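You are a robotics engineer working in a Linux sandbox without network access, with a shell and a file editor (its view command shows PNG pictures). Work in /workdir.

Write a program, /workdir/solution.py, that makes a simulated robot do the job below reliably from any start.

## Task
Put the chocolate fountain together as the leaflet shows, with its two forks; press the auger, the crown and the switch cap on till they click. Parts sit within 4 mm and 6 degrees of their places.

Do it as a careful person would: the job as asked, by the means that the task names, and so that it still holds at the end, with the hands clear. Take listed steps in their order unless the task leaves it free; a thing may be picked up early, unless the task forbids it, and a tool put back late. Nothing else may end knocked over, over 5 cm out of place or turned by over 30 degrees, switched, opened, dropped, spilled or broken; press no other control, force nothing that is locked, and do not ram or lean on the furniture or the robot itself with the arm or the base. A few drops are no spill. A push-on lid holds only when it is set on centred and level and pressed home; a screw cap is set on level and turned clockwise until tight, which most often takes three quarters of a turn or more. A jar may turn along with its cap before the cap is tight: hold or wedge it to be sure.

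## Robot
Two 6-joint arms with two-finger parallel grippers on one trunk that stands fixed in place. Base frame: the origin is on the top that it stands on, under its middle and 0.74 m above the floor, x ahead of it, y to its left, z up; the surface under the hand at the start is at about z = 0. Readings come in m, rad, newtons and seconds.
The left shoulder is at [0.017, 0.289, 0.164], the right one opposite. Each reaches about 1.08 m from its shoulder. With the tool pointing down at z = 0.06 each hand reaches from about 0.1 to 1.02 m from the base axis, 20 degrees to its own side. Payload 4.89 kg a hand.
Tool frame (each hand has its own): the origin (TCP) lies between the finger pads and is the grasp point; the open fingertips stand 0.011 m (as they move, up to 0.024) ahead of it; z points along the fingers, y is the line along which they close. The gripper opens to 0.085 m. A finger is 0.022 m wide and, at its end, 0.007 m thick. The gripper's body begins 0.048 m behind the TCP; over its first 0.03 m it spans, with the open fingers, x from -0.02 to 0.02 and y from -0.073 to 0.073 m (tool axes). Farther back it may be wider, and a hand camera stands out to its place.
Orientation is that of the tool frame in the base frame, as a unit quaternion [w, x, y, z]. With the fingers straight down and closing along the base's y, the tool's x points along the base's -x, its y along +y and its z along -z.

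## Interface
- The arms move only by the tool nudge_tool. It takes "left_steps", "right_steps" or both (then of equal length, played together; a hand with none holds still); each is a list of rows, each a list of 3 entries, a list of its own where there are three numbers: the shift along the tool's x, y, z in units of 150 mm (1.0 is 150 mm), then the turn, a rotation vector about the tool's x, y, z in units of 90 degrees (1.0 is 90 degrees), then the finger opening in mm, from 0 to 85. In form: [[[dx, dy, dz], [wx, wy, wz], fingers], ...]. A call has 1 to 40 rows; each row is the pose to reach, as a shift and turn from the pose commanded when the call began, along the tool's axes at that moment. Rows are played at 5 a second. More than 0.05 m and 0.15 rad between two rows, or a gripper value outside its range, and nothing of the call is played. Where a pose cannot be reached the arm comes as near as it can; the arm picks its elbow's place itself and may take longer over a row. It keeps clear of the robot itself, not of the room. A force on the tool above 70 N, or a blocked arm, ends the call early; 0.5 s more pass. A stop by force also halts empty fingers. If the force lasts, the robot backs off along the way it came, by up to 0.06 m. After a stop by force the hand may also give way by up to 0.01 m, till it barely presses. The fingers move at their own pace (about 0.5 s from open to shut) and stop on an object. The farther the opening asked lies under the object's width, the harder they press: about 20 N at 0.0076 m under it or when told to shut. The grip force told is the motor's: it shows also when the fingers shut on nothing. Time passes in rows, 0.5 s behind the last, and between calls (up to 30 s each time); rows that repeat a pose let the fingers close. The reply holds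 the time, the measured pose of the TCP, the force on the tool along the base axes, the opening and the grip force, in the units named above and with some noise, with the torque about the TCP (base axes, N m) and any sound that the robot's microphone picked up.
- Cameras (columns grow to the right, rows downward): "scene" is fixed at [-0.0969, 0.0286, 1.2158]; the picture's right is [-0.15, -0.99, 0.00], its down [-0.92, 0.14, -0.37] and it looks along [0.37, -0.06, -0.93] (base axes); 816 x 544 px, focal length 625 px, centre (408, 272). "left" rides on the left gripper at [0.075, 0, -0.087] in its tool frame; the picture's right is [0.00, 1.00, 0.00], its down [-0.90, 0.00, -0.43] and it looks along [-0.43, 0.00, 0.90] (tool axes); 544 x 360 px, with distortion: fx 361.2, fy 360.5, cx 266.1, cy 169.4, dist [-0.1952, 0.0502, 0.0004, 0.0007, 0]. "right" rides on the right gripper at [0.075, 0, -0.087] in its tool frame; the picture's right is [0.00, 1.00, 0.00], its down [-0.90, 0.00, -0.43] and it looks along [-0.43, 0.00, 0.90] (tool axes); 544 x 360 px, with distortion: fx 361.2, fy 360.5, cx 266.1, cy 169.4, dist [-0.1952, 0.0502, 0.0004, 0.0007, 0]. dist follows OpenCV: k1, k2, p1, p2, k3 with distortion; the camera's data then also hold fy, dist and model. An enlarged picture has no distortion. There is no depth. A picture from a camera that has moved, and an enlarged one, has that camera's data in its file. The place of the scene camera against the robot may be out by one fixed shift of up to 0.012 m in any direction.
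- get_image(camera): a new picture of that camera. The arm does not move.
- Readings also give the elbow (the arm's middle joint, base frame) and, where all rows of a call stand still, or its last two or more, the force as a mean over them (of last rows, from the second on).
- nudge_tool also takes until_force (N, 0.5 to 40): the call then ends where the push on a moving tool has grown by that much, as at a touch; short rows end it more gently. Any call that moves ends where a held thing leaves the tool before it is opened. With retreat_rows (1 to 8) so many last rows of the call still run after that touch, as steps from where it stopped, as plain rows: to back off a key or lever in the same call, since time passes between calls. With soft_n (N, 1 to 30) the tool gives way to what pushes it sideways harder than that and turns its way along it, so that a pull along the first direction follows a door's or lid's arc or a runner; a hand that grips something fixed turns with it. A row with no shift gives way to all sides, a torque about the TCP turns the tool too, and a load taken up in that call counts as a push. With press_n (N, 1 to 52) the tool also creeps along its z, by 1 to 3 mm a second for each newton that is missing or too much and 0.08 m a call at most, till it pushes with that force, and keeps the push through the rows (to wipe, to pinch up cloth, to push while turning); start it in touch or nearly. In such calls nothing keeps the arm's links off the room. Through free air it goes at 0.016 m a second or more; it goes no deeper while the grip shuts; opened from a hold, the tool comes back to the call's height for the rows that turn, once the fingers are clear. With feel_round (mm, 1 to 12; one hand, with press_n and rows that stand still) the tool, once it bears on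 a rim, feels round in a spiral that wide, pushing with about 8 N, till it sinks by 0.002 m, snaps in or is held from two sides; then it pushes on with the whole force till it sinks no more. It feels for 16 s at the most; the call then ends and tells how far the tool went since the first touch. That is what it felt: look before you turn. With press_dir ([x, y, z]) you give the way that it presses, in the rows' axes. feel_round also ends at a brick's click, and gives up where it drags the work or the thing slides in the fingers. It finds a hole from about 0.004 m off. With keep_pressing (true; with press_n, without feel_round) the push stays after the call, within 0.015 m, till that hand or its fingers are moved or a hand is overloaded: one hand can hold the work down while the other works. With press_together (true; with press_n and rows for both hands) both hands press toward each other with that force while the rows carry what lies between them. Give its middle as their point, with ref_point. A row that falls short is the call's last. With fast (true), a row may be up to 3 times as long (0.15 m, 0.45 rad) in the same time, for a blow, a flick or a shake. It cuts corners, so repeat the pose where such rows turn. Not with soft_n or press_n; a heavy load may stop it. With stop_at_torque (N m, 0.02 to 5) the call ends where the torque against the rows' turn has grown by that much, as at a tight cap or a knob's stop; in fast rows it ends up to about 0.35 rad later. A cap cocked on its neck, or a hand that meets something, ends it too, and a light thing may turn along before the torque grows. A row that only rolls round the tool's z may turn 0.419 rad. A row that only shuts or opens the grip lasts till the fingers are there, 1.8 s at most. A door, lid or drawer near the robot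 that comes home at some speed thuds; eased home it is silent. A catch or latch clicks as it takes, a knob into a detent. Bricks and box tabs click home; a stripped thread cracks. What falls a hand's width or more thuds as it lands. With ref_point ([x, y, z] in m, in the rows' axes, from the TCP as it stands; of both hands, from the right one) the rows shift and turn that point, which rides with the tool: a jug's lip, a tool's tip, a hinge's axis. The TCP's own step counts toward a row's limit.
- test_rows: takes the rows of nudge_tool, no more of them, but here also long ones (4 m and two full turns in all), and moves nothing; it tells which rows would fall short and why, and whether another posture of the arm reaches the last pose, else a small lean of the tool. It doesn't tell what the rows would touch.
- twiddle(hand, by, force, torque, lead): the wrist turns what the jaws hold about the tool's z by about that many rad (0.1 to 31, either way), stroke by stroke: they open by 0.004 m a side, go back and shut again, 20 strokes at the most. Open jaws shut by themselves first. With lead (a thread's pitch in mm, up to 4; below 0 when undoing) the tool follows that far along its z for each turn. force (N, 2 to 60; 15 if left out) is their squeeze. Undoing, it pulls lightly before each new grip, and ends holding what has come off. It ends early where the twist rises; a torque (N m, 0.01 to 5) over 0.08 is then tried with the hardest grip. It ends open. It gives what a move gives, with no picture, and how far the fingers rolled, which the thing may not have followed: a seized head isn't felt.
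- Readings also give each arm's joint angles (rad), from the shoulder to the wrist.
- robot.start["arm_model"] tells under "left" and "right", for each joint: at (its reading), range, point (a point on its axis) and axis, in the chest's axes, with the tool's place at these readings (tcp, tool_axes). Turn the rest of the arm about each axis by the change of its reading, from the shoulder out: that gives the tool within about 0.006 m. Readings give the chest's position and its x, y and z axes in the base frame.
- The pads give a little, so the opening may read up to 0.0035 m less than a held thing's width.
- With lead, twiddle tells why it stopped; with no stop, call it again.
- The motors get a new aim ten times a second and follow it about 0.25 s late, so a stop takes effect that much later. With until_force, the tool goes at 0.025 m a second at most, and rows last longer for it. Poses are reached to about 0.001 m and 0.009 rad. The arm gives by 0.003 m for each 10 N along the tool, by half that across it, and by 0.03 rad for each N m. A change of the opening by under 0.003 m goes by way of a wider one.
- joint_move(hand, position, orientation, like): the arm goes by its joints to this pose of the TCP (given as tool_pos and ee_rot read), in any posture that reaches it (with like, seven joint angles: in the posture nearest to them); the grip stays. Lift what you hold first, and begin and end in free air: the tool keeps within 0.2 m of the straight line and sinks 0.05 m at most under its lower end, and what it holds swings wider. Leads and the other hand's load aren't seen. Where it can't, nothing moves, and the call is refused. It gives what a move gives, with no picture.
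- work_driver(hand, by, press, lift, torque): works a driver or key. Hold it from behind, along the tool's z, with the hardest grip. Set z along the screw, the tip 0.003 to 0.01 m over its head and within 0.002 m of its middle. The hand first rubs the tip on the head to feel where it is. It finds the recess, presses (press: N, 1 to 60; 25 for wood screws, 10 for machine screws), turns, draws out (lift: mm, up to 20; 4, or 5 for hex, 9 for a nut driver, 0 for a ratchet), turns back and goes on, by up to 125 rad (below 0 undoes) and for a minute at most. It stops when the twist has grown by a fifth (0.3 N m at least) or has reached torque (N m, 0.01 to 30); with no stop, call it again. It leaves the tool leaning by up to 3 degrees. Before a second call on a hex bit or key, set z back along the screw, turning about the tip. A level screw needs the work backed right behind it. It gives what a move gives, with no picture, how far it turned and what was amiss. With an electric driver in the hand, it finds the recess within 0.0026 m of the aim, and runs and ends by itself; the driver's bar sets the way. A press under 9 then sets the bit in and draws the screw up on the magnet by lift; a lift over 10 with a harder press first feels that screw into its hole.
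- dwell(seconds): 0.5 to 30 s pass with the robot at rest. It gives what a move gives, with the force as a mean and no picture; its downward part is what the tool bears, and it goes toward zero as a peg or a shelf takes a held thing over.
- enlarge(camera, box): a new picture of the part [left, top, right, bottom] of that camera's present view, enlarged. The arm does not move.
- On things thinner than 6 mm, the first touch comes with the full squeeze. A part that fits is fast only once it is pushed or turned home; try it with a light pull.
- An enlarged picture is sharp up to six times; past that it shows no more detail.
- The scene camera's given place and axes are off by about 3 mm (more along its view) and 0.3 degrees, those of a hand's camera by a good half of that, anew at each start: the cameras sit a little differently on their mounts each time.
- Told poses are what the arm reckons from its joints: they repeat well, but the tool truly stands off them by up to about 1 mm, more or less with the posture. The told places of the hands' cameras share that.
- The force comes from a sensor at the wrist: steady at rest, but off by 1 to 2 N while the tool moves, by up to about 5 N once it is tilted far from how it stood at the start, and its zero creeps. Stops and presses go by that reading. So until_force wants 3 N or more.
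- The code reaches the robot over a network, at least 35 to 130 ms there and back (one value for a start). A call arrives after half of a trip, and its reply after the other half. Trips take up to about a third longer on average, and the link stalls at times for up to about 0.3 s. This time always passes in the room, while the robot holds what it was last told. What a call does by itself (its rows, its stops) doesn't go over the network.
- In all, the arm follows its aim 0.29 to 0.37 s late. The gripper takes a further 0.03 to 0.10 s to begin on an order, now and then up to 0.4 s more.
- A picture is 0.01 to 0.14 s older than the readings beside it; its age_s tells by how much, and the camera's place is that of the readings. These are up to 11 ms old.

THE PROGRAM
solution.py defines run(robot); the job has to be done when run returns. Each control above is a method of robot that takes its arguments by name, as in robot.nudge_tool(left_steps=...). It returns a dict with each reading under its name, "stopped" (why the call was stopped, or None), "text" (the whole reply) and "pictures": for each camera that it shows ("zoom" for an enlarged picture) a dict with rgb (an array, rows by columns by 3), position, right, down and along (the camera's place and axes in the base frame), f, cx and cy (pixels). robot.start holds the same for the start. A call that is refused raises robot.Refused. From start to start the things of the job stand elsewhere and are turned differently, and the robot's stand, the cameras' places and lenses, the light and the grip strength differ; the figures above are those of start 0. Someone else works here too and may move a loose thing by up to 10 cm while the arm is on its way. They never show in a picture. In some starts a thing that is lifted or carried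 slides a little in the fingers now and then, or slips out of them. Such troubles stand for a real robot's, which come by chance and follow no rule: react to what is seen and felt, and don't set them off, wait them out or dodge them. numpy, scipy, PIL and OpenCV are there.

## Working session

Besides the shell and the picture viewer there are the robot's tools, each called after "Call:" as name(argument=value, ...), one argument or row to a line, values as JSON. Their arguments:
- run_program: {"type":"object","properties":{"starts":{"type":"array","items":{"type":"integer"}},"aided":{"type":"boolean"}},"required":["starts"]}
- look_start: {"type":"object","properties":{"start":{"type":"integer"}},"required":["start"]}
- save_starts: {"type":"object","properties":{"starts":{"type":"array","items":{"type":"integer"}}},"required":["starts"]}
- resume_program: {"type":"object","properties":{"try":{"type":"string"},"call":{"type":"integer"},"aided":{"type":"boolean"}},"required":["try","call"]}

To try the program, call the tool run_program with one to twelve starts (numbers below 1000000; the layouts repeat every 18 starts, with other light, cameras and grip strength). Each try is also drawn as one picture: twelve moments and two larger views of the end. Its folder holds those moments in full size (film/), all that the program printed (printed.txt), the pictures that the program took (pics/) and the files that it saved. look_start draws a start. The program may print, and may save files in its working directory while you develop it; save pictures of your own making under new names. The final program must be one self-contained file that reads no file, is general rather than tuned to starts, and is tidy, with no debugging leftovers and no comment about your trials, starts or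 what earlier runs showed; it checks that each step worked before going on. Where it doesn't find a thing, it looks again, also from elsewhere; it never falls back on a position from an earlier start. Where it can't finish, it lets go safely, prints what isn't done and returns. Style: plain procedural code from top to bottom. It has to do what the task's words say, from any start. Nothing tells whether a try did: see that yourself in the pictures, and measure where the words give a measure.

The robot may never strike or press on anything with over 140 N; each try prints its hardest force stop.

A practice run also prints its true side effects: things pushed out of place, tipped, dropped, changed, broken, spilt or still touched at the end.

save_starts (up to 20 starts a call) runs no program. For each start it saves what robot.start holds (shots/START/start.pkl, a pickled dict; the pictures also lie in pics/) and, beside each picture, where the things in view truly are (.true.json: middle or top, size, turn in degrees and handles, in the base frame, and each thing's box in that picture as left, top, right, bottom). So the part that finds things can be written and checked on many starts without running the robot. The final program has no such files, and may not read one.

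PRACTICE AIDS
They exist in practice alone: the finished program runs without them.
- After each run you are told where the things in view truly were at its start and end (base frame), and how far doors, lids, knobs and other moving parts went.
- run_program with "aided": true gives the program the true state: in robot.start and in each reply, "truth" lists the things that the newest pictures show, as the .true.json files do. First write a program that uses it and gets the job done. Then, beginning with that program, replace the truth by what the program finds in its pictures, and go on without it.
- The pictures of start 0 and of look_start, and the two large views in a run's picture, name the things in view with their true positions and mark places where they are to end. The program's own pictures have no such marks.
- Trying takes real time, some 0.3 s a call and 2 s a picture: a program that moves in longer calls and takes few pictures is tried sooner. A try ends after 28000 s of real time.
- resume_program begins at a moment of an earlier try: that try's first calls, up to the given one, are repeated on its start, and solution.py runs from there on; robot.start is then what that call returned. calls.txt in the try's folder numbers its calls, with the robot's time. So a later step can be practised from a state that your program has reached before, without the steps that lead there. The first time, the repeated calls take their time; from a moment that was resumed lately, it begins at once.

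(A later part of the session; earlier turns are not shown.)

```bash
cd /workdir; sed -n 330,800p solution.py
```

```text
    cv2.fillPoly(inside, [np.round(cells).astype(np.int32)], 1)
    outward, inward = (cv2.distanceTransform(mask, cv2.DIST_L2, cv2.DIST_MASK_PRECISE) for mask in (1 - inside, inside))
    return (outward - inward) * 0.00025


def distance_to(name, pose, points):
    local = (points - pose[0]) @ pose[1]
    nearest = np.full(points.shape[:-1], 9.0)
    for planes in BODIES.get(name, ()):
        nearest = np.minimum(nearest, (local @ planes[:, :3].T - planes[:, 3]).max(-1))
    for piece, offset in PIECES.get(name, ()):
        table = distance_table(piece)
        out = np.hypot(local[..., 0] - offset[0], local[..., 1] - offset[1]) / 0.00025
        up = (local[..., 2] + 0.02) / 0.00025
        column, row = np.minimum(out, table.shape[1] - 1), np.clip(up, 0, table.shape[0] - 1)
        beyond = np.hypot(out - column, up - row) * 0.00025
        nearest = np.minimum(nearest, table[(row + 0.5).astype(int), (column + 0.5).astype(int)] + 0.9 * beyond)
    return nearest


def gap_to(things, balls, enough=0.05):
    """The least gap between each set of balls and the things, up to what is enough."""
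    gaps = np.full(len(balls), enough)
    centres = balls[..., :3].mean(1)
    reach = (np.linalg.norm(balls[..., :3] - centres[:, None], axis=-1) + balls[..., 3]).max(1)
    for name, pose in things.items():
        near = np.flatnonzero(distance_to(name, pose, centres) - reach < gaps)
        gap = distance_to(name, pose, balls[near, :, :3]) - balls[near, :, 3]
        gaps[near] = np.minimum(gaps[near], gap.min(1))
    return gaps


def world_without(*names):
    return {name: pose for name, pose in WORLD.items() if name not in names}


def gap_between_arms(hand, joints, other_joints, load=None):
    arms = (hand, joints, load), (OTHER[hand], other_joints, HELD.get(OTHER[hand]))
    return ball_gap(*(np.concatenate([arm_balls(side, angles), hull_balls(side, angles, held)], 1)
                      for side, angles, held in arms))


def arm_gap(hand, joints, load=None):
    """How far the arm's links stay from the room, and its hand from its own links and the mast."""
    links, hull = arm_balls(hand, joints), hull_balls(hand, joints, load)
    own = np.minimum(ball_gap(hull, links[:, :22]), ball_gap(links[:, 24:], links[:, :14]))
    own = np.minimum(own, ball_gap(hull, arm_balls(OTHER[hand], joints_now(OTHER[hand]))[:, :3]))
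    return np.min([own, gap_to({"mast": WORLD["mast"]}, hull) + 0.008, gap_to(WORLD, links[:, 3:])], 0)


def free_gap(hand, joints):
    """The least gap of the whole arm, with its load, to everything else."""
    load = HELD.get(hand)
    balls = hand_balls(round(ASKED[hand], 3))
    if load:
        balls = np.r_[hand_balls(round(NOW[hand + "_opening"], 3)), placed(part_balls(load[0]), load[1])[0]]
    gaps = np.minimum(gap_to(WORLD, placed(balls, tool_poses(hand, joints))), arm_gap(hand, joints, load) - 0.005)
    return np.minimum(gaps, gap_between_arms(hand, joints, joints_now(OTHER[hand]), load) - 0.015)


# ---------------------------------------------------------------------------
# Moving
# ---------------------------------------------------------------------------

TRAVEL_GAP = 0.02
OVER_ALL = 0.155    # an empty hand keeps above the tallest loose part, which may not be where it was seen
LEVERS = np.array([0.6, 0.6, 0.45, 0.25, 0.25, 0.12])       # how far the hand goes for each joint's turn
HEARD = []          # the sounds that moves have made


def rows_to(hand, poses):
    place, axes = tool_now(hand)
    shifts = (poses[0] - place) @ axes / 0.15
    turns = Rotation.from_matrix(axes.T @ poses[1]).as_rotvec() / (np.pi / 2)
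    for k in range(1, len(turns)):
        if np.linalg.norm(turns[k] - turns[k - 1]) > 2:
            turns[k] -= 4 * unit(turns[k])
    return [[shift.tolist(), spin.tolist(), ASKED[hand] / MM] for shift, spin in zip(shifts, turns)]


def nudge(robot, hand, rows, **options):
    """Plays rows; tells why they were stopped, if they were."""
    try:
        NOW.update(robot.nudge_tool(**{hand + "_steps": rows}, **options))
    except robot.Refused:
        return "refused"
    HEARD.extend(told for told in NOW["text"].splitlines() if told.startswith("heard"))
    return NOW["stopped"]


def play(robot, hand, poses, **options):
    for first in range(0, len(poses[0]), 40):
        stopped = nudge(robot, hand, rows_to(hand, picked(poses, slice(first, first + 40))), **options)
        if stopped:
            return stopped
    return None


def line(start, end, step):
    """Poses from one to the other, without the first."""
    spin = Rotation.from_matrix(end[1] @ start[1].T).as_rotvec()
    count = int(np.ceil(max(np.linalg.norm(end[0] - start[0]), 0.3 * np.linalg.norm(spin), 1e-6) / step))
    shares = np.arange(1, count + 1)[:, None] / count
    return start[0] + shares * (end[0] - start[0]), turn(shares * spin) @ start[1]


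def joined(*paths):
    return np.concatenate([path[0] for path in paths]), np.concatenate([path[1] for path in paths])


def picked(poses, index):
    return poses[0][index], poses[1][index]


def slide(robot, hand, goal, step=0.015, **options):
    path = line(tool_now(hand), goal, step)
    return play(robot, hand, joined(path, picked(path, [-1])), **options)


def settle(robot, hand, goal):
    """Goes to a near pose and takes out what is left of the error."""
    for _ in range(3):
        stopped = slide(robot, hand, goal)
        place, axes = tool_now(hand)
        if stopped or (np.linalg.norm(place - goal[0]) < 0.3 * MM and np.abs(axes - goal[1]).max() < 0.003):
            break
    return stopped


def set_fingers(robot, hand, opening):
    ASKED[hand] = float(np.clip(opening, 0, WIDE_OPEN))
    nudge(robot, hand, [[[0, 0, 0], [0, 0, 0], ASKED[hand] / MM]] * 3)


def joint_line(corners):
    """Joint angles along straight legs between corners, about a centimetre of the hand apart."""
    legs = [corners[0][None]]
    for start, end in zip(corners, corners[1:]):
        legs.append(np.linspace(start, end, 2 + int(np.abs(end - start) @ LEVERS / 0.01))[1:])
    return np.concatenate(legs)


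def raised(hand, joints, rise):
    place, axes = tool_poses(hand, joints)
    return solve_joints(hand, (place + rise * UP, axes))[0]


def roomy(hand, postures, ends):
    """Which postures of a way keep their distance; close to its ends they may be as tight as those are."""
    postures = np.r_[ends, postures]
    gaps, places = free_gap(hand, postures), tool_poses(hand, postures)[0]
    wanted = gaps[:2] - 0.002 + 0.15 * np.linalg.norm(places[2:, None] - places[:2], axis=-1)
    return gaps[2:] >= np.minimum(wanted.min(1), TRAVEL_GAP)


def all_roomy(hand, way, ends):
    return roomy(hand, way[3::6], ends).all() and roomy(hand, way, ends).all()


def arched_ways(hand, ends):
    """Ways that go up, across and down, the low ones first."""
    yield joint_line(ends)
    heights = tool_poses(hand, ends)[0][:, 2]
    for level in np.arange(heights.min() + 0.03, 0.5, 0.035):
        tops = [raised(hand, end, max(level - z, 0)) for end, z in zip(ends, heights)]
        if np.isfinite(tops).all():
            yield joint_line([ends[0], *tops, ends[1]])


def winding_ways(hand, ends):
    """Ways round what stands between: trees of clear legs grow from both ends, toward random postures."""
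    trees = [[[end]] for end in ends]
    for tree, end in zip(trees, ends):
        tops = [raised(hand, end, rise) for rise in (0.04, 0.08, 0.14)]
        tree += [[end, top] for top in tops if np.isfinite(top).all() and all_roomy(hand, joint_line([end, top]), ends)]
    spreads = np.linspace(0.1, 1, 400)[:, None] * [0.5, 0.8, 0.8, 0.8, 0.8, 1]
    aims = ends[0] + RANDOM.uniform(size=(400, 1)) * (ends[1] - ends[0]) + RANDOM.normal(0, spreads)
    aims = np.clip(aims, JOINT_LOW, JOINT_HIGH)
    aims = aims[(tool_poses(hand, aims)[0][:, 2] > OVER_ALL + 0.025) & (free_gap(hand, aims) > TRAVEL_GAP + 0.01)]
    for aim in aims[:80]:
        reached = []
        for tree in trees:
            branch = min(tree, key=lambda corners: np.abs(corners[-1] - aim) @ LEVERS)
            leg = joint_line([branch[-1], aim])
            clear = np.argmin(np.r_[roomy(hand, leg, ends), False])
            reached.append(clear == len(leg))
            if reached[-1] or clear > 8:
                tree.append(branch + [aim if reached[-1] else leg[clear - 5]])
        if all(reached):
            yield joint_line(trees[0][-1] + trees[1][-1][-2::-1])


def find_way(hand, goal):
    """Clear ways to these joint angles; for an empty hand, the high ones come first."""
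    ends, lower = np.array([joints_now(hand), goal]), []
    for way in arched_ways(hand, ends):
        if all_roomy(hand, way, ends):
            places = tool_poses(hand, way)[0]
            slopes = places[[0, -1], 2] + np.linalg.norm((places[:, None] - places[[0, -1]])[..., :2], axis=-1)
            if hand in HELD or np.all(places[:, 2] > np.minimum(slopes.min(1), OVER_ALL + 0.025) - 0.01):
                yield way
            else:
                lower.append(way)
    yield from islice(winding_ways(hand, ends), 2)
    yield from lower


def paced(hand, way, step):
    """Rows along a way, gathering speed at its start and easing off at its end."""
    places, axes = tool_poses(hand, way)
    spins = Rotation.from_matrix(axes[1:] @ axes[:-1].transpose(0, 2, 1)).magnitude()
    length = np.r_[0, np.cumsum(np.maximum(np.linalg.norm(np.diff(places, axis=0), axis=1), 0.32 * spins) + 1e-6)]
    count = int(length[-1] / step) + 3
    speeds = np.minimum(1, 0.4 * np.minimum(np.arange(1, count + 1), np.arange(count, 0, -1)))
    marks = np.r_[np.cumsum(speeds) / speeds.sum(), 1] * length[-1]
    return tool_poses(hand, np.stack([np.interp(marks, length, angles) for angles in way.T], -1))


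def reachable(robot, hand, poses):
    """Asks the robot whether it would follow these poses."""
    some = np.unique(np.linspace(0, len(poses[0]) - 1, 40).round().astype(int))
    try:
        return "fall short" not in robot.test_rows(**{hand + "_steps": rows_to(hand, picked(poses, some))})["text"]
    except robot.Refused:
        return False


def parking_places(hand):
    """Folded postures, turned to various sides."""
    places = np.array([[SIDE[hand] * np.radians(yaw), shoulder, elbow, shoulder + elbow, np.pi / 2, 0]
                       for shoulder, elbow in ((-0.55, 1.75), (-0.8, 1.6), (-0.35, 1.0))
                       for yaw in -SIDE[hand] * np.array([0, 20, 45, 75, -20, -45])])
    return places[arm_gap(hand, places, HELD.get(hand)) > 0.03]


def gap_to_parked(hand, joints):
    """How far an arm that reaches toward the other one stays from it, when that is parked as well as can be."""
    gaps = np.ones(len(joints))
    near = np.linalg.norm(tool_poses(hand, joints)[0] - ARM_FOOT[OTHER[hand]], axis=1) < 0.42
    if near.any():
        gaps[near] = np.max([gap_between_arms(hand, joints[near], place) for place in parking_places(OTHER[hand])], 0)
    return gaps


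def room_left(hand, postures, other_joints):
    """The gap between the arms along a way; its end counts most, as the rest of it can bend."""
    gaps = gap_between_arms(hand, postures, other_joints, HELD.get(hand))
    return min(gaps[0], max(gaps.min(), 0.04 + gaps.min() / 10))


def make_way(robot, hand, goal):
    """Parks the other arm where it leaves room for the way to these joint angles, unless it does already."""
    other, postures = OTHER[hand], joint_line([goal, joints_now(hand)])[::4]
    staying = room_left(hand, postures, joints_now(other))
    if staying < 0.07:
        places = parking_places(other)
        rooms = np.array([room_left(hand, postures, place) for place in places])
        best = np.argmax(np.minimum(rooms, 0.15) - 0.0003 * np.arange(len(rooms)))
        if rooms[best] > staying + 0.005 and not follow(robot, other, places[best]):
            follow(robot, hand, parking_places(hand)[0])
            follow(robot, other, places[best])


def follow(robot, hand, goal, then=None):
    """Takes a clear way to these joint angles, provided that the arm has room there and reaches the poses `then`."""
    if free_gap(hand, goal[None])[0] < MM:
        return False
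    for _, way in zip(range(3), find_way(hand, goal)):
        poses = paced(hand, way, 0.03 if hand in HELD else 0.042)
        if reachable(robot, hand, poses if then is None else joined(poses, then)):
            stopped = play(robot, hand, poses)
            if stopped:
                print("An arm did not get to its goal:", stopped)
            return not stopped and np.linalg.norm(tool_now(hand)[0] - poses[0][-1]) < 0.005
    return False


def travel(robot, hand, goal, then=None):
    """Moves the other arm aside if need be, and goes to these joint angles."""
    make_way(robot, hand, goal)
    return follow(robot, hand, goal, then)


# ---------------------------------------------------------------------------
# Pictures
# ---------------------------------------------------------------------------

MOUNT = {hand: np.zeros(6) for hand in SIDE}    # each camera's shift and turn off its told place
MOUNT_SLACK = np.array([1.5 * MM, 1.5 * MM, 2.5 * MM, 0.003, 0.003, 0.003])
WOOD = {}                                       # hand: the table's colour in its camera
BLANK = -1.0                                    # marks pixels that show a thing already known


def camera(view):
    error = MOUNT[view["hand"]]
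    return view["position"] + error[:3] @ view["axes"] + BIAS[view["hand"]], turn(error[3:]).T @ view["axes"]


def project(view, points):
    """Columns, rows and depths."""
    eye, axes = camera(view)
    local = (points - eye.astype(points.dtype)) @ axes.T.astype(points.dtype)
    depth = np.maximum(local[..., 2], 0.01)
    x, y = np.clip(local[..., 0] / depth, -3, 3), np.clip(local[..., 1] / depth, -3, 3)
    if "dist" in view:
        k1, k2, p1, p2, k3 = map(float, view["dist"])
        square = x * x + y * y
        gain = 1 + square * (k1 + square * (k2 + square * k3)) + 2 * (p1 * y + p2 * x)
        x, y = x * gain + p2 * square, y * gain + p1 * square
    return view["f"] * x + view["cx"], view.get("fy", view["f"]) * y + view["cy"], depth


def sample(image, columns, rows, blend=cv2.INTER_LINEAR):
    count = columns.size
    maps = np.zeros((2, -(-max(count, 1) // 1024) * 1024), np.float32)
    maps[:, :count] = columns.ravel(), rows.ravel()
    values = cv2.remap(image, *maps.reshape(2, -1, 1024), blend)
    return values.reshape(-1, *image.shape[2:])[:count].reshape(*columns.shape, *image.shape[2:])


def view_from(hand, picture):
    """A picture, with the depth at which the robot itself blocks each pixel."""
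    view = dict(picture, hand=hand, axes=np.array([picture[key] for key in ("right", "down", "along")]), cache={})
    view["log"] = np.log(cv2.GaussianBlur(picture["rgb"].astype(np.float32), (0, 0), 0.7) + 10)
    pole = [(-0.232 * rise, 0, 0.11 + rise, 0.024) for rise in np.arange(0, 0.7, 0.025)]
    balls = [pole, [(x, 0, 0.103, 0.036) for x in np.linspace(-0.09, 0.045, 6)], [(0, 0, 0.03, 0.058)]]
    for side in SIDE:
        balls += [placed(hand_balls(round(NOW[side + "_opening"], 3))[:-2], tool_now(side))[0] + [0, 0, 0, 0.8 * MM],
                  arm_balls(side, joints_now(side))[0] + [0, 0, 0, 0.008]]
    balls = np.concatenate(balls)
    columns, rows, depths = project(view, balls[:, :3])
    view["blocked"] = np.full(view["log"].shape[:2], 9.0, np.float32)
    for k in np.argsort(-depths):
        if depths[k] > balls[k, 3] + 0.02:
            cv2.circle(view["blocked"], (int(columns[k]), int(rows[k])), int(view["f"] * balls[k, 3] / depths[k]) + 1,
                       float(depths[k] - balls[k, 3]), -1)
    view["blocked"][[0, 1, -2, -1]] = view["blocked"][:, [0, 1, -2, -1]] = 0
    return view


def unexplained(views, things):
    """The pictures with these things blanked out."""
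    blanked = []
    for view in views:
        blocked, (eye, axes) = cv2.erode(view["blocked"], np.ones((7, 7))), camera(view)
        for name, pose in things.items():
            for points in cover_points(name):
                points = pose[0] + points @ pose[1].T
                local = (points - eye) @ axes.T
                ahead = np.hypot(local[:, 0], local[:, 1]) < 1.6 * local[:, 2]
                if ahead.sum() > 2:
                    hull = cv2.convexHull(np.int32(np.stack(project(view, points[ahead])[:2], -1)))
                    cv2.fillConvexPoly(blocked, hull, BLANK)
                    cv2.polylines(blocked, [hull], True, BLANK, 1 + int(0.005 * view["f"] / np.median(local[ahead, 2])))
        blanked.append(dict(view, blocked=blocked))
    return blanked


@lru_cache(None)
def cover_points(name):
    """Sets of points whose outlines cover a thing in a picture."""
    if name == "base":
        return [grid(np.linspace(-0.07, 0.07, 8), np.linspace(-0.13, 0.13, 12), 0.013)] + [
            part_balls(piece)[:, :3] + offset for piece, offset in PIECES[name]]
    if name == "leaflet":
        return [np.concatenate([grid(np.zeros(1), np.linspace(-1, 1, 15) * LEAFLET_HALF) + share * LEAFLET_SIDE
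                                for share in np.linspace(0, 1, 12)])]
    if name.endswith("wall"):
        along = EYE[1] if name == "back wall" else EYE[0]
        strip = np.array([span * along + rise * UP for span in (0, 0.05, 0.1) for rise in np.arange(0, 0.6, 0.04)])
        return [strip + start * along for start in np.arange(-1, 1, 0.1)]
    return [part_balls(name)[:, :3]] if name in PIECES else []


def in_sight(view, columns, rows, depths):
    return depths < sample(view["blocked"], columns, rows, cv2.INTER_NEAREST)


def shades(pixels):
    """Redness, greenness and brightness."""
    red, green, blue = np.moveaxis(pixels, -1, 0)
    return np.stack([red - blue, green - (red + blue) / 2, green], -1)


def learn_wood(hand, views):
    pixels = shades(np.concatenate([view["log"][view["blocked"] > 1][::7] for view in views if view["hand"] == hand]))
    wood = (pixels[:, 0] > np.percentile(pixels[:, 0], 40)) & (abs(pixels[:, 1] - np.median(pixels[:, 1])) < 0.1)
    WOOD[hand] = np.median(pixels[wood], 0)


def colour_map(view, colour):
    """How much each pixel looks like this colour, from 0 to 1."""
    if colour not in view["cache"]:
        redness, greenness, brightness = np.moveaxis(shades(view["log"]) - WOOD[view["hand"]], -1, 0)
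        plain = (0.15 - abs(greenness)) / 0.1
        contrast = cv2.blur(abs(brightness - cv2.blur(brightness, (9, 9))), (5, 5))
        evidence = {"wood": [(redness + 0.22) / 0.1],
                    "pale": [(-0.16 - redness) / 0.14, plain],
                    "shiny": [np.maximum((-0.16 - redness) / 0.14, (contrast - 0.1) / 0.08), plain],
                    "cream": [(-0.12 - redness) / 0.1, (brightness + 0.1) / 0.3, plain],
                    "white": [(-0.24 - redness) / 0.14, (brightness + 0.2) / 0.3, plain],
                    "black": [(-0.22 - redness) / 0.14, (0.2 - brightness) / 0.4, plain],
                    "red": [(-0.14 - greenness) / 0.1],
                    "green": [(greenness - 0.1) / 0.1, (0.2 - redness) / 0.2],
                    "yellow": [(greenness - 0.12) / 0.1, (redness - 0.25) / 0.2]}[colour]
        view["cache"][colour] = np.clip(0.5 + np.min(evidence, 0), 0, 1).astype(np.float32)
    return view["cache"][colour]


def edge_map(view, blur):
    """The edges' directions as doubled angles, of length 1 at a strong edge; the blur is in pixels."""
    if blur not in view["cache"]:
        smooth = cv2.GaussianBlur(view["log"], (0, 0), 0.5 * blur)
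        dx, dy = (cv2.Sobel(smooth, cv2.CV_32F, k, 1 - k) / 8 for k in (1, 0))
        xx, yy, xy = ((a * b).sum(-1) for a, b in ((dx, dx), (dy, dy), (dx, dy)))
        field = np.dstack([xx - yy, 2 * xy]) / (xx + yy + (0.1 / (1 + blur)) ** 2)[..., None]
        view["cache"][blur] = cv2.GaussianBlur(field, (0, 0), 0.5 * blur)
    return view["cache"][blur]


# ---------------------------------------------------------------------------
# Outlines, and fitting them to pictures
# ---------------------------------------------------------------------------

COLOURS = {"cap": "black", "basin": "pale", "auger": "white", "tower": "shiny", "large tier": "cream",
           "middle tier": "cream", "small tier": "cream", "crown": "shiny", "green fork": "green",
           "yellow fork": "yellow", "motor": "red", "switch": "pale", "base": "red", "leaflet": "white",
           "board": "wood", "back wall": "pale", "side wall": "pale"}

# Things with straight edges: lines of corners along these, and points on their face.
LEAFLET_SIDE = np.array([LEAFLET_DEPTH, 0, LEAFLET_HEIGHT])
STRAIGHT = {
    "leaflet": ([[0.6 * LEAFLET_SIDE + [0, LEAFLET_HALF, 0], [0, LEAFLET_HALF, 0.002], [0, -LEAFLET_HALF, 0.002],
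                  0.6 * LEAFLET_SIDE - [0, LEAFLET_HALF, 0]]],
                [[0.004, y, 0.008] for y in np.linspace(-0.2, 0.2, 12)]),
    "board": ([[[x, y, BOARD_TOP] for x, y in BOARD_HALF * [[1, 1], [1, -1], [-1, -1], [-1, 1], [1, 1]]]],
              [[0, 0.3, BOARD_TOP], [0, -0.3, BOARD_TOP]]),
    "back wall": ([[[0, -0.55, 0], [0, 0.55, 0]]], [[0, y, 0.025] for y in np.linspace(-0.55, 0.55, 12)]),
    "side wall": ([[[-0.25, 0, 0], [0.3, 0, 0]]], [[x, 0, 0.025] for x in np.linspace(-0.25, 0.3, 12)]),
}


def hidden_by(corners, points, eye):
    """Whether a round body stands between points and the eye, all in its own frame."""
    ray = unit(eye - points)
    rise = np.where(abs(ray[:, 2:]) < 1e-5, 1e-5, ray[:, 2:])
    (r, z), (dr, dz) = corners[:, :2].T, (np.roll(corners, -1, 0) - corners)[:, :2].T
    slope = (ray[:, :2] / rise)[:, None]
    start, along = points[:, None, :2] + slope * (z - points[:, 2:])[..., None], slope * dz[:, None]
    a, b, c = (along ** 2).sum(-1) - dr ** 2, (start * along).sum(-1) - r * dr, (start ** 2).sum(-1) - r ** 2
    with np.errstate(invalid="ignore", divide="ignore"):
        shares = (-b + np.sqrt(b * b - a * c) * [[[1]], [[-1]]]) / a
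        return ((shares >= 0) & (shares <= 1) & ((z + shares * dz - points[:, 2:]) / rise > 0.5 * MM)).any((0, 2))


def round_outline(piece, eye):
    """The rims and flanks of a round piece as seen from an eye in its frame: points, tangents and weights."""
    corners = PROFILES[piece]
    bearing, distance = np.arctan2(eye[1], eye[0]), max(np.hypot(*eye[:2]), 1e-6)
    found = []
    sides = (np.roll(corners, -1, 0) - corners)[:, :2]
    for (r, z, weight), (dr, dz), (dr_before, dz_before) in zip(corners, sides, np.roll(sides, 1, 0)):
        if weight:
            angles = bearing + np.linspace(0, 2 * np.pi, 30 + int(r / MM), endpoint=False)
            x, y = np.cos(angles), np.sin(angles)
            out, up = x * eye[0] + y * eye[1] - r, eye[2] - z
            shows = (weight > 0) | ((out * dz - up * dr) * (out * dz_before - up * dr_before) < 0)
            weights = np.full(len(x), abs(weight) * np.sqrt(r) * 12 / len(x))
            found.append(np.c_[r * x, r * y, z + 0 * x, -y, x, 0 * x, weights][shows])
        if abs(dz) > 2 * MM and r > 0 and abs(r + (eye[2] - z) * dr / dz) < distance:
            length = np.hypot(dr, dz)
```

```bash
cd /workdir; cat src/80_plan.py src/90_work.py
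```

```text
# ---------------------------------------------------------------------------
# Choosing the next move
# ---------------------------------------------------------------------------

# The leaflet's steps: what each part goes onto, where on the base, its foot's height over the board once it is
# seated, and the height of what it has to pass over.
STEPS = {"cap": ("switch", SWITCH_AT, 0.0165, 0.026),
         "basin": ("motor", NOWHERE, 0.058, 0.081),
         "auger": ("motor", NOWHERE, 0.0705, 0.092),
         "tower": ("basin", NOWHERE, 0.062, 0.195),
         "large tier": ("tower", NOWHERE, 0.092, 0.195),
         "middle tier": ("tower", NOWHERE, 0.1215, 0.195),
         "small tier": ("tower", NOWHERE, 0.150, 0.195),
         "crown": ("tower", NOWHERE, 0.1845, 0.195),
         "green fork": ("sleeve", SLEEVE_AT["green fork"], 0.013, 0.063),
         "yellow fork": ("sleeve", SLEEVE_AT["yellow fork"], 0.013, 0.063)}
CLICKING = ("cap", "auger", "crown")
HOVER = 0.016
EASY = -1.2         # a plan of this merit is taken without looking for a better one
DETOUR = 0.7        # what it costs in merit to put a part down on the way, and more each time
SHIFTED = []        # the parts that were put down on the way


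def target_of(name):
    """The pose of what a part goes onto."""
    onto, at, _, _ = STEPS[name]
    return WORLD[onto] if onto in MOUNTED else compose(WORLD["base"], (at, EYE))


def seat_of(name):
    return target_of(name)[0] * [1, 1, 0] + (BOARD_TOP + STEPS[name][2]) * UP, EYE


def hover_rise(name):
    return STEPS[name][3] + HOVER - STEPS[name][2]


def possible(merits):
    """Which grasps can be reached at all."""
    return np.isfinite(merits).any((0, 2))


def best_of(plans):
    return max(plans, key=lambda plan: plan["merit"], default={"merit": -np.inf})


def straight_plan(name, things):
    """The best plan that takes a part to its seat; the less good grasps are tried only if need be."""
    for wanted in (np.arange(len(grasps(name)[0])) < 16, True):
        takes = access(name, WORLD[name], things, wanted=wanted)
        plan = best_plan(name, takes, None, access(name, seat_of(name), things, hover_rise(name), possible(takes)))
        if plan["merit"] > 0.5:
            break
    return plan


def shifting_plan(name, things, kept_free=()):
    """The best plan that leaves a part at a free spot from where it can go straight to its seat."""
    takes, options = access(name, WORLD[name], things), []
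    if possible(takes).any():
        at_seat = access(name, seat_of(name), things, hover_rise(name))
        for spot in free_spots(name, middle(name, WORLD[name]), things, kept_free):
            for goal in resting_goals(name, spot):
                there = access(name, goal, things, wanted=possible(takes) | possible(at_seat))
                plan, onward = best_plan(name, takes, goal, there), best_plan(name, there, None, at_seat)["merit"]
                worse, better = sorted([plan["merit"], onward])
                options.append(dict(plan, merit=0.8 * worse + 0.2 * better - DETOUR))
                if best_of(options)["merit"] > EASY + 0.5:
                    return best_of(options)
    return best_of(options)


def take_merit(name, things):
    return np.max(grasps(name)[0][:, None] + access(name, WORLD[name], things))


def next_plan(name):
    """The plan to carry out now for a part: its goal is None if it leads to the seat.

    A part that can't go straight there is first put down in a better way, or a neighbour is moved aside."""
    centre, options = middle(name, WORLD[name]), [straight_plan(name, world_without(name))]
    if best_of(options)["merit"] < EASY:
        plan = shifting_plan(name, world_without(name))
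        options.append(dict(plan, merit=plan["merit"] - DETOUR * SHIFTED.count(name)))
    apart = {other: np.linalg.norm(middle(other, WORLD[other]) - centre) - half_size(other)
             for other in loose_parts() if other in world_without(name)}
    for other in sorted(apart, key=lambda other: apart[other] + ("fork" in other)):
        if best_of(options)["merit"] < EASY - 1.5 and apart[other] < 0.15:
            freed = take_merit(name, world_without(name, other))
            if freed > take_merit(name, world_without(name)) + 0.7:
                plan = shifting_plan(other, world_without(other), [centre])
                options.append(dict(plan, merit=min(plan["merit"], freed - 2 * DETOUR)))
    return best_of(options) if np.isfinite(best_of(options)["merit"]) else None


# ---------------------------------------------------------------------------
# Taking, carrying and letting go
# ---------------------------------------------------------------------------

SQUEEZE = 0.012     # how far under a part's width the fingers are asked to shut
TOUCH = 4           # newtons


def held_pose(hand):
    return compose(tool_now(hand), HELD[hand][1])


def tool_for(hand, goal):
    """The tool's pose that brings the held part to a goal by the least turn."""
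    axes = held_pose(hand)[1]
    spin = goal[1] @ frame_along(axes[:, 2] @ goal[1]).T @ goal[1].T
    return compose((goal[0], spin @ axes), invert(HELD[hand][1]))


def holding(hand):
    return NOW[hand + "_opening"] > ASKED[hand] + 0.004 and NOW[hand + "_grasp_force"] > 4


def rise_clear(robot, hand):
    """Goes straight up till the hand and its load are clear of things, but not up against the robot itself."""
    here, rises = tool_now(hand), np.arange(0.03, 0.2, 0.01)
    joints = solve_joints(hand, (here[0] + rises[:, None] * UP, np.broadcast_to(here[1], (len(rises), 3, 3))))
    joints = joints[np.logical_and.accumulate(np.isfinite(joints).all(1))]
    if len(joints):
        load = HELD.get(hand)
        own = np.minimum(arm_gap(hand, joints, load), gap_between_arms(hand, joints, joints_now(OTHER[hand]), load))
        allowed = np.logical_and.accumulate(own >= min(own[0], 0.025))
        merits = np.minimum(free_gap(hand, joints), TRAVEL_GAP) - 0.01 * rises[:len(joints)]
        slide(robot, hand, lifted(here, rises[np.argmax(merits[allowed])]), 0.008)


def come_over(robot, hand, tool, rise):
    """Travels to a place from where the hand can go straight down to a pose."""
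    over = lifted(tool, rise)
    joints = solve_joints(hand, over)[0]
    return np.isfinite(joints).all() and travel(robot, hand, joints, then=line(over, tool, 0.02))


def bear_down(robot, hand, goal, force):
    """Goes down to somewhat below a pose, or till it bears with a force; gives the height left over the pose."""
    slide(robot, hand, lifted(goal, -0.006 - 0.0003 * force), 0.002, until_force=force)
    return tool_now(hand)[0][2] - goal[0][2]


def check_grip(hand, view, standing=False):
    """Measures how the part sits in the fingers, where it may have sunk or swung unless it still stands.

    The further a fit lies from what was known, the better it has to be."""
    name, tool, pose = HELD[hand][0], tool_now(hand), held_pose(hand)
    pinch = pose[0] + pose[1][:, 2] * ((tool[0] + 0.014 * tool[1][:, 2] - pose[0]) @ pose[1][:, 2])
    starts = [(pose, 0.0)]
    for shift, swing in ((3 * MM, 5), (9 * MM, 18))[:1 if standing else 2]:
        wide = slack([shift, 0.3 * MM, shift], [0.3, swing], 0, tool[1])
        starts.append((climb(name, pose, [view], wide, [shift / 2, shift / 3, MM, 0.5 * MM], pinch)[0], 0.12))
    for sink, swing in [] if standing else product(np.arange(-6, 13, 3) * MM, np.radians(np.linspace(-7.5, 7.5, 7))):
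        doubt = 0.03 + 3 * abs(sink) + 0.35 * abs(swing)
        starts.append((nudged(pose, np.r_[-sink * UP, swing * tool[1][:, 1]], pinch), doubt))
    near = slack([MM, MM, 0.1 * MM] if standing else [0.5 * MM, 0.5 * MM, 1.5 * MM]) + slack(0, [0.5, 0.7], 0, tool[1])
    fits = [(*fit(name, start, [view], near, pinch), doubt) for start, doubt in starts]
    pose, quality, _ = max(fits, key=lambda entry: entry[1] - entry[2])
    if max(entry[1] for entry in fits) > 0.27:
        HELD[hand] = name, compose(invert(tool), pose)
        return True
    return quality == 0


def ground_error(robot, hand, tool):
    """How much higher than reckoned the fingertips meet the ground, felt under a grasp that comes close to it."""
    balls = placed(hand_balls(round(ASKED[hand], 3)), tool)
    clear = gap_to({name: WORLD[name] for name in ("table", "board")}, balls)[0]
    return np.clip(bear_down(robot, hand, lifted(tool, -clear), TOUCH), -0.003, 0.003) if clear < 0.006 else 0.0


def take(robot, plan):
    """Comes down on a part and grips it, provided that it still is where it was seen."""
    name, hand, width = plan["name"], plan["hand"], plan["width"]
    tool = compose(WORLD[name], plan["tool"])
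    SHUNNED.append(tool)
    rise = max(extent(name, WORLD[name])[:, 2].max() + 0.045 - tool[0][2], 0.05)
    ASKED[hand] = width + SPARE
    if not (come_over(robot, hand, tool, rise) or come_over(robot, hand, tool, 0.045)):
        NO_WAY[hand].append(tool[0])
        return False
    view = close_up(robot, hand, extent(name, WORLD[name]), 0.012)
    pose, quality = fit(name, WORLD[name], [view], slack([MM, MM, 0]))
    if 0 < quality < 0.27:
        return False
    WORLD[name], tool = pose, compose(pose, plan["tool"])
    slide(robot, hand, lifted(tool, tool_now(hand)[0][2] - tool[0][2]))
    if "fork" in name and lean_of(pose) > 45:
        WORLD[name] = lifted(pose, ground_error(robot, hand, tool))
        tool = compose(WORLD[name], plan["tool"])
    if not slide(robot, hand, tool, 0.005, until_force=6):
        set_fingers(robot, hand, width - SQUEEZE)
    if holding(hand) and abs(NOW[hand + "_opening"] - width + MM) < 0.004:
        place, axes = compose(invert(tool_now(hand)), WORLD.pop(name))
        HELD[hand] = name, (place * [1, 0, 1], frame_along(unit(axes[:, 2] * [1, 0, 1])))
        if check_grip(hand, close_up(robot, hand, extent(name, held_pose(hand)), 0.008), standing=True):
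            SHUNNED.pop()
            rise_clear(robot, hand)
            return True
        WORLD[name] = pose
        del HELD[hand]
    set_fingers(robot, hand, max(width, NOW[hand + "_opening"] - 0.004) + SPARE)
    rise_clear(robot, hand)
    return False


def carry(robot, hand, goal, rise):
    """Brings the held part over a goal, turned to where the hand has room."""
    name, grip = HELD[hand]
    puts = round_about(compose(tool_for(hand, goal), grip), invert(grip))
    merits = ease([hand], puts, NOW[hand + "_opening"] + MM, WORLD, rise)[0]
    merits -= 0.3 * np.nan_to_num(effort(hand, solve_joints(hand, lifted(puts, rise))))
    merits[0] += turning_cost(name)
    for best in np.argsort(-merits)[:5]:
        if np.isfinite(merits[best]) and holding(hand) and come_over(robot, hand, picked(puts, best), rise):
            return holding(hand)
    return False


def let_go(robot, hand):
    name, pose = HELD[hand][0], held_pose(hand)
    del HELD[hand]
    note(name, pose)
    LEADS[name] = [(1.0, WORLD[name])]
    opening = NOW[hand + "_opening"] + 0.002
    if lean_of(pose) > 45:
        # The fingers first give only a little, and fence a lying part in till it has stopped rolling.
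        set_fingers(robot, hand, opening + 0.002)
        NOW.update(robot.dwell(seconds=3))
    set_fingers(robot, hand, opening + SPARE)
    rise_clear(robot, hand)


def set_down(robot, hand, goal):
    """Leaves the held part at rest at a free place."""
    name = HELD[hand][0]
    if not carry(robot, hand, goal, 0.04):
        return False
    check_grip(hand, close_up(robot, hand, extent(name, held_pose(hand)), 0.008))
    tool = tool_for(hand, goal)
    settle(robot, hand, lifted(tool, 0.025))
    bear_down(robot, hand, lifted(tool, -0.008), TOUCH)
    if not holding(hand):
        return False
    let_go(robot, hand)
    SHIFTED.append(name)
    return True


def empty_hand(robot, hand):
    """Sets down what a hand still holds, or notes where to look for what has slipped out of it."""
    name, centre = HELD[hand][0], middle(HELD[hand][0], held_pose(hand))
    for spot in free_spots(name, centre, WORLD):
        for goal in resting_goals(name, spot):
            if holding(hand) and set_down(robot, hand, goal):
                return
    centre = middle(name, held_pose(hand))
    if holding(hand):
        bear_down(robot, hand, lifted(tool_now(hand), -centre[2]), TOUCH)
        let_go(robot, hand)
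        return
    print(f"The {name} has slipped out of the {hand} hand.")
    del HELD[hand]
    set_fingers(robot, hand, ASKED[hand] + SQUEEZE)
    WORLD[name] = picked(resting_poses(name, centre[None], UP), 0)
    LEADS[name] = [(1.0, seat_of(name))] * bool(np.linalg.norm((centre - seat_of(name)[0])[:2]) < 0.02)
    rise_clear(robot, hand)


# ---------------------------------------------------------------------------
# Putting the parts on
# ---------------------------------------------------------------------------

CAUGHT = 0.0045     # a part that bears higher than this over its seat has caught on a rim
POKES = np.concatenate([axes_at(90, count) * ring * MM for ring, count in ((0, 1), (1.0, 6), (2.0, 10), (3.1, 14))])
SURVEY_SHIFTS = np.array([[0, 0, 0], [0.05, 0.02, -0.03], [-0.04, -0.05, -0.03]])


def clicked():
    return any("snap" in sound or "click" in sound for sound in HEARD)


def seat_seen(name, view):
    """A part's seat, going by where a picture shows what it goes onto."""
    onto, target = STEPS[name][0], target_of(name)
    searched = climb(onto, target, [view], slack([4 * MM, 4 * MM, 0]), [2 * MM, MM, 0.5 * MM])[0]
    fits = [fit(onto, start, [view], slack([0.8 * MM, 0.8 * MM, 0.6 * MM])) for start in (target, searched)]
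    found, quality = fits[1] if fits[1][1] > fits[0][1] + 0.06 else fits[0]
    return seat_of(name)[0] + (found[0] - target[0]) * [1, 1, 0] * (quality > 0.27), EYE


def felt(robot, hand):
    """The level part of the force on the resting tool."""
    NOW.update(robot.dwell(seconds=0.5))
    return np.array(NOW[hand + "_force"]) * [1, 1, 0]


def poke_round(robot, hand, goal, aim, left, free):
    """Tries places round an aim where the held part has caught, first those that it is pushed toward.

    Keeps near the goal.  Gives the first aim at which the part sinks further, and the height that is left there."""
    push = unit(felt(robot, hand) - free)
    for offset in POKES[np.argsort(np.linalg.norm(POKES, axis=1) - 0.45 * POKES @ push)]:
        poke = aim[0] + offset, aim[1]
        if np.linalg.norm(poke[0] - goal[0]) > 0.004:
            continue
        if offset.any():
            slide(robot, hand, lifted(tool_now(hand), 0.003))
            slide(robot, hand, lifted(poke, left + 0.003), until_force=TOUCH)
        reached = bear_down(robot, hand, poke, TOUCH)
        if reached < left - 0.003 or clicked() or not holding(hand):
            return poke, reached
    return None, left


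def insert(robot, hand, seat):
    """Lowers the held part onto its seat, and pushes it till it clicks if it is one that does."""
    name, goal = HELD[hand][0], tool_for(hand, seat)
    settle(robot, hand, lifted(goal, hover_rise(name) - 0.008))
    HEARD.clear()
    free = felt(robot, hand)
    aim, left = goal, bear_down(robot, hand, goal, TOUCH + 2 * (name == "tower"))
    while aim and left > CAUGHT and holding(hand) and not clicked():
        aim, left = poke_round(robot, hand, goal, aim, left, free)
    down = abs(left) <= CAUGHT and holding(hand)
    for force in (10, 20):
        if down and name in CLICKING and not clicked():
            bear_down(robot, hand, aim, force)
    return down or clicked()


def mount(robot, hand):
    """Lines the held part up with its seat and puts it on; follows the base where that has been pushed a little."""
    name, misses = HELD[hand][0], 0
    for _ in range(6):
        if misses == 3 or not carry(robot, hand, seat_of(name), hover_rise(name)):
            return False
        view = close_up(robot, hand, np.r_[extent(name, held_pose(hand)), extent(name, seat_of(name))], 0.008)
        if not check_grip(hand, view):
            return False
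        seat, pose = seat_seen(name, view), held_pose(hand)
        drift = seat[0] - seat_of(name)[0]
        if np.linalg.norm(drift) > 0.0025:
            move_base((WORLD["base"][0] + drift, WORLD["base"][1]))
        if np.linalg.norm(pose[0] - lifted(seat, hover_rise(name))[0]) < 0.005 and lean_of(pose) < 2.5:
            if insert(robot, hand, seat):
                return True
            misses += 1
            slide(robot, hand, lifted(tool_now(hand), seat[0][2] + hover_rise(name) - held_pose(hand)[0][2]), 0.005)
    return False


def on_seat(name, pose):
    off = middle(name, pose) - middle(name, seat_of(name))
    return np.linalg.norm(off[:2]) < 0.005 and abs(off[2]) < 0.0035 and lean_of(pose) < 5


def seen_seated(robot, hand, name):
    """Whether a picture shows a part on its seat, where it was let go; a fork may lean a little in its sleeve."""
    pose = WORLD[name][0] * [1, 1, 0] + seat_of(name)[0] * UP, EYE
    view = close_up(robot, hand, extent(name, pose), 0.01)
    if "fork" in name:
        pose = climb(name, pose, [view], slack([MM, MM, 0], 2), [2 * MM, MM, 0.5 * MM], pose[0])[0]
    pose, quality = fit(name, pose, [view], slack([0.8 * MM, 0.8 * MM, 0.5 * MM], 1))
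    return quality > (0.55 if "fork" in name else 0.27) and on_seat(name, pose)


def press_home(robot, name):
    """Presses a part that sits on its seat down with the fingertips."""
    opening = 0.04 if name == "crown" else 0.0
    tools = round_about(WORLD[name], ((height(name) + tip_reach(opening)) * UP, TOOL_DOWN))
    merits = ease(SIDE, lifted(tools, 0.006), opening, WORLD, 0.03)
    for best in np.argsort(-merits.ravel())[:5]:
        hand, tool = list(SIDE)[best // len(SPINS)], picked(tools, best % len(SPINS))
        ASKED[hand] = opening
        if np.isfinite(merits.flat[best]) and come_over(robot, hand, tool, 0.03):
            left = bear_down(robot, hand, tool, 30)
            rise_clear(robot, hand)
            return left < CAUGHT
    return False


def hands_for(name):
    """Both hands, first the one that is likely to take a part."""
    plan = straight_plan(name, world_without(name))
    hand = plan["hand"] if np.isfinite(plan["merit"]) else "left" if WORLD[name][0][1] > 0 else "right"
    return hand, OTHER[hand]


def follow_leads(robot, name):
    """Looks closely at the likeliest places of a part till it is found."""
    tried = []
    for _, pose in LEADS[name]:
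        if len(tried) < 3 and all(np.linalg.norm(middle(name, pose) - centre) > 0.02 for centre in tried):
            tried.append(middle(name, pose))
            note(name, pose)
            if examine(robot, hands_for(name), name):
                LEADS[name] = [(1.0, WORLD[name])]
                return True
    return False


def locate(robot, name):
    """Finds a part at close range, searching ever wider if it isn't where it was seen."""
    last = WORLD.get(name)
    if follow_leads(robot, name):
        return True
    print(f"The {name} is not where it was expected; looking for it.")
    for shift in SURVEY_SHIFTS:
        if last:
            WORLD[name] = last
            look_round(robot, name, on_things=shift.any())
            if follow_leads(robot, name):
                return True
        find_parts(loose_parts(), survey(robot, shift))
        if follow_leads(robot, name):
            return True
    return False


def look_again(robot, name):
    """Surveys the other loose parts anew, in case one of them has come to stand in the way."""
    find_parts([other for other in loose_parts() if other != name], survey(robot, SURVEY_SHIFTS[RANDOM.integers(3)]))


def put_on(robot, name):
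    """Does one step of the leaflet, and tries again where something goes wrong."""
    for attempt in range(18):
        if attempt % 3 == 2:
            look_again(robot, name)
        if not locate(robot, name):
            return False
        if on_seat(name, WORLD[name]) and (name not in CLICKING or press_home(robot, name)):
            return True
        plan = next_plan(name)
        if plan and plan["name"] != name:
            plan = locate(robot, plan["name"]) and name in WORLD and next_plan(name)
        if plan and take(robot, plan):
            hand = plan["hand"]
            if plan["goal"]:
                set_down(robot, hand, plan["goal"])
            elif mount(robot, hand):
                fast = name not in CLICKING or clicked()
                let_go(robot, hand)
                if seen_seated(robot, hand, name) and fast:
                    return True
            if hand in HELD:
                empty_hand(robot, hand)
                find_base_again(robot)
    return False


def look_at_room(robot):
    """Finds the base, what stands round it and the parts, and calibrates both cameras on the base."""
    for shift in SURVEY_SHIFTS:
        views = survey(robot, shift)
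        for hand in SIDE:
            learn_wood(hand, views)
        if find_room(views):
            find_parts(list(SURE), views)
            for hand in SIDE:
                calibrate(robot, hand)
            find_parts(list(SURE), views)
            return True
    return False


def assemble(robot):
    """Goes through the leaflet's steps in their order, as far as they succeed."""
    for name in STEPS:
        if not put_on(robot, name):
            return
        WORLD[name] = seat_of(name)
        MOUNTED.append(name)


def run(robot):
    NOW.update(robot.start)
    for hand in SIDE:
        ARM_FOOT[hand] = np.array(robot.start["arm_model"][hand]["point"][0]) + robot.start["chest position"] * UP
        LENS[hand] = {key: robot.start["pictures"][hand][key] for key in ("f", "fy", "cx", "cy", "dist")}
        ASKED[hand] = WIDE_OPEN
    WORLD.update({"table": (NOWHERE, EYE), "mast": (NOWHERE, EYE), "back wall": (0.69 * EYE[0], EYE),
                  "side wall": (0.54 * EYE[1], EYE)})
    try:
        if look_at_room(robot):
            assemble(robot)
    except (robot.Refused, ValueError) as error:
        print("Stopped early:", error)
    for hand in list(HELD):
        empty_hand(robot, hand)
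    for hand in SIDE:
        park(robot, hand)
    missing = [name for name in STEPS if name not in MOUNTED]
    print("Not put on: " + ", ".join(missing) if missing else "The fountain is put together.")
```

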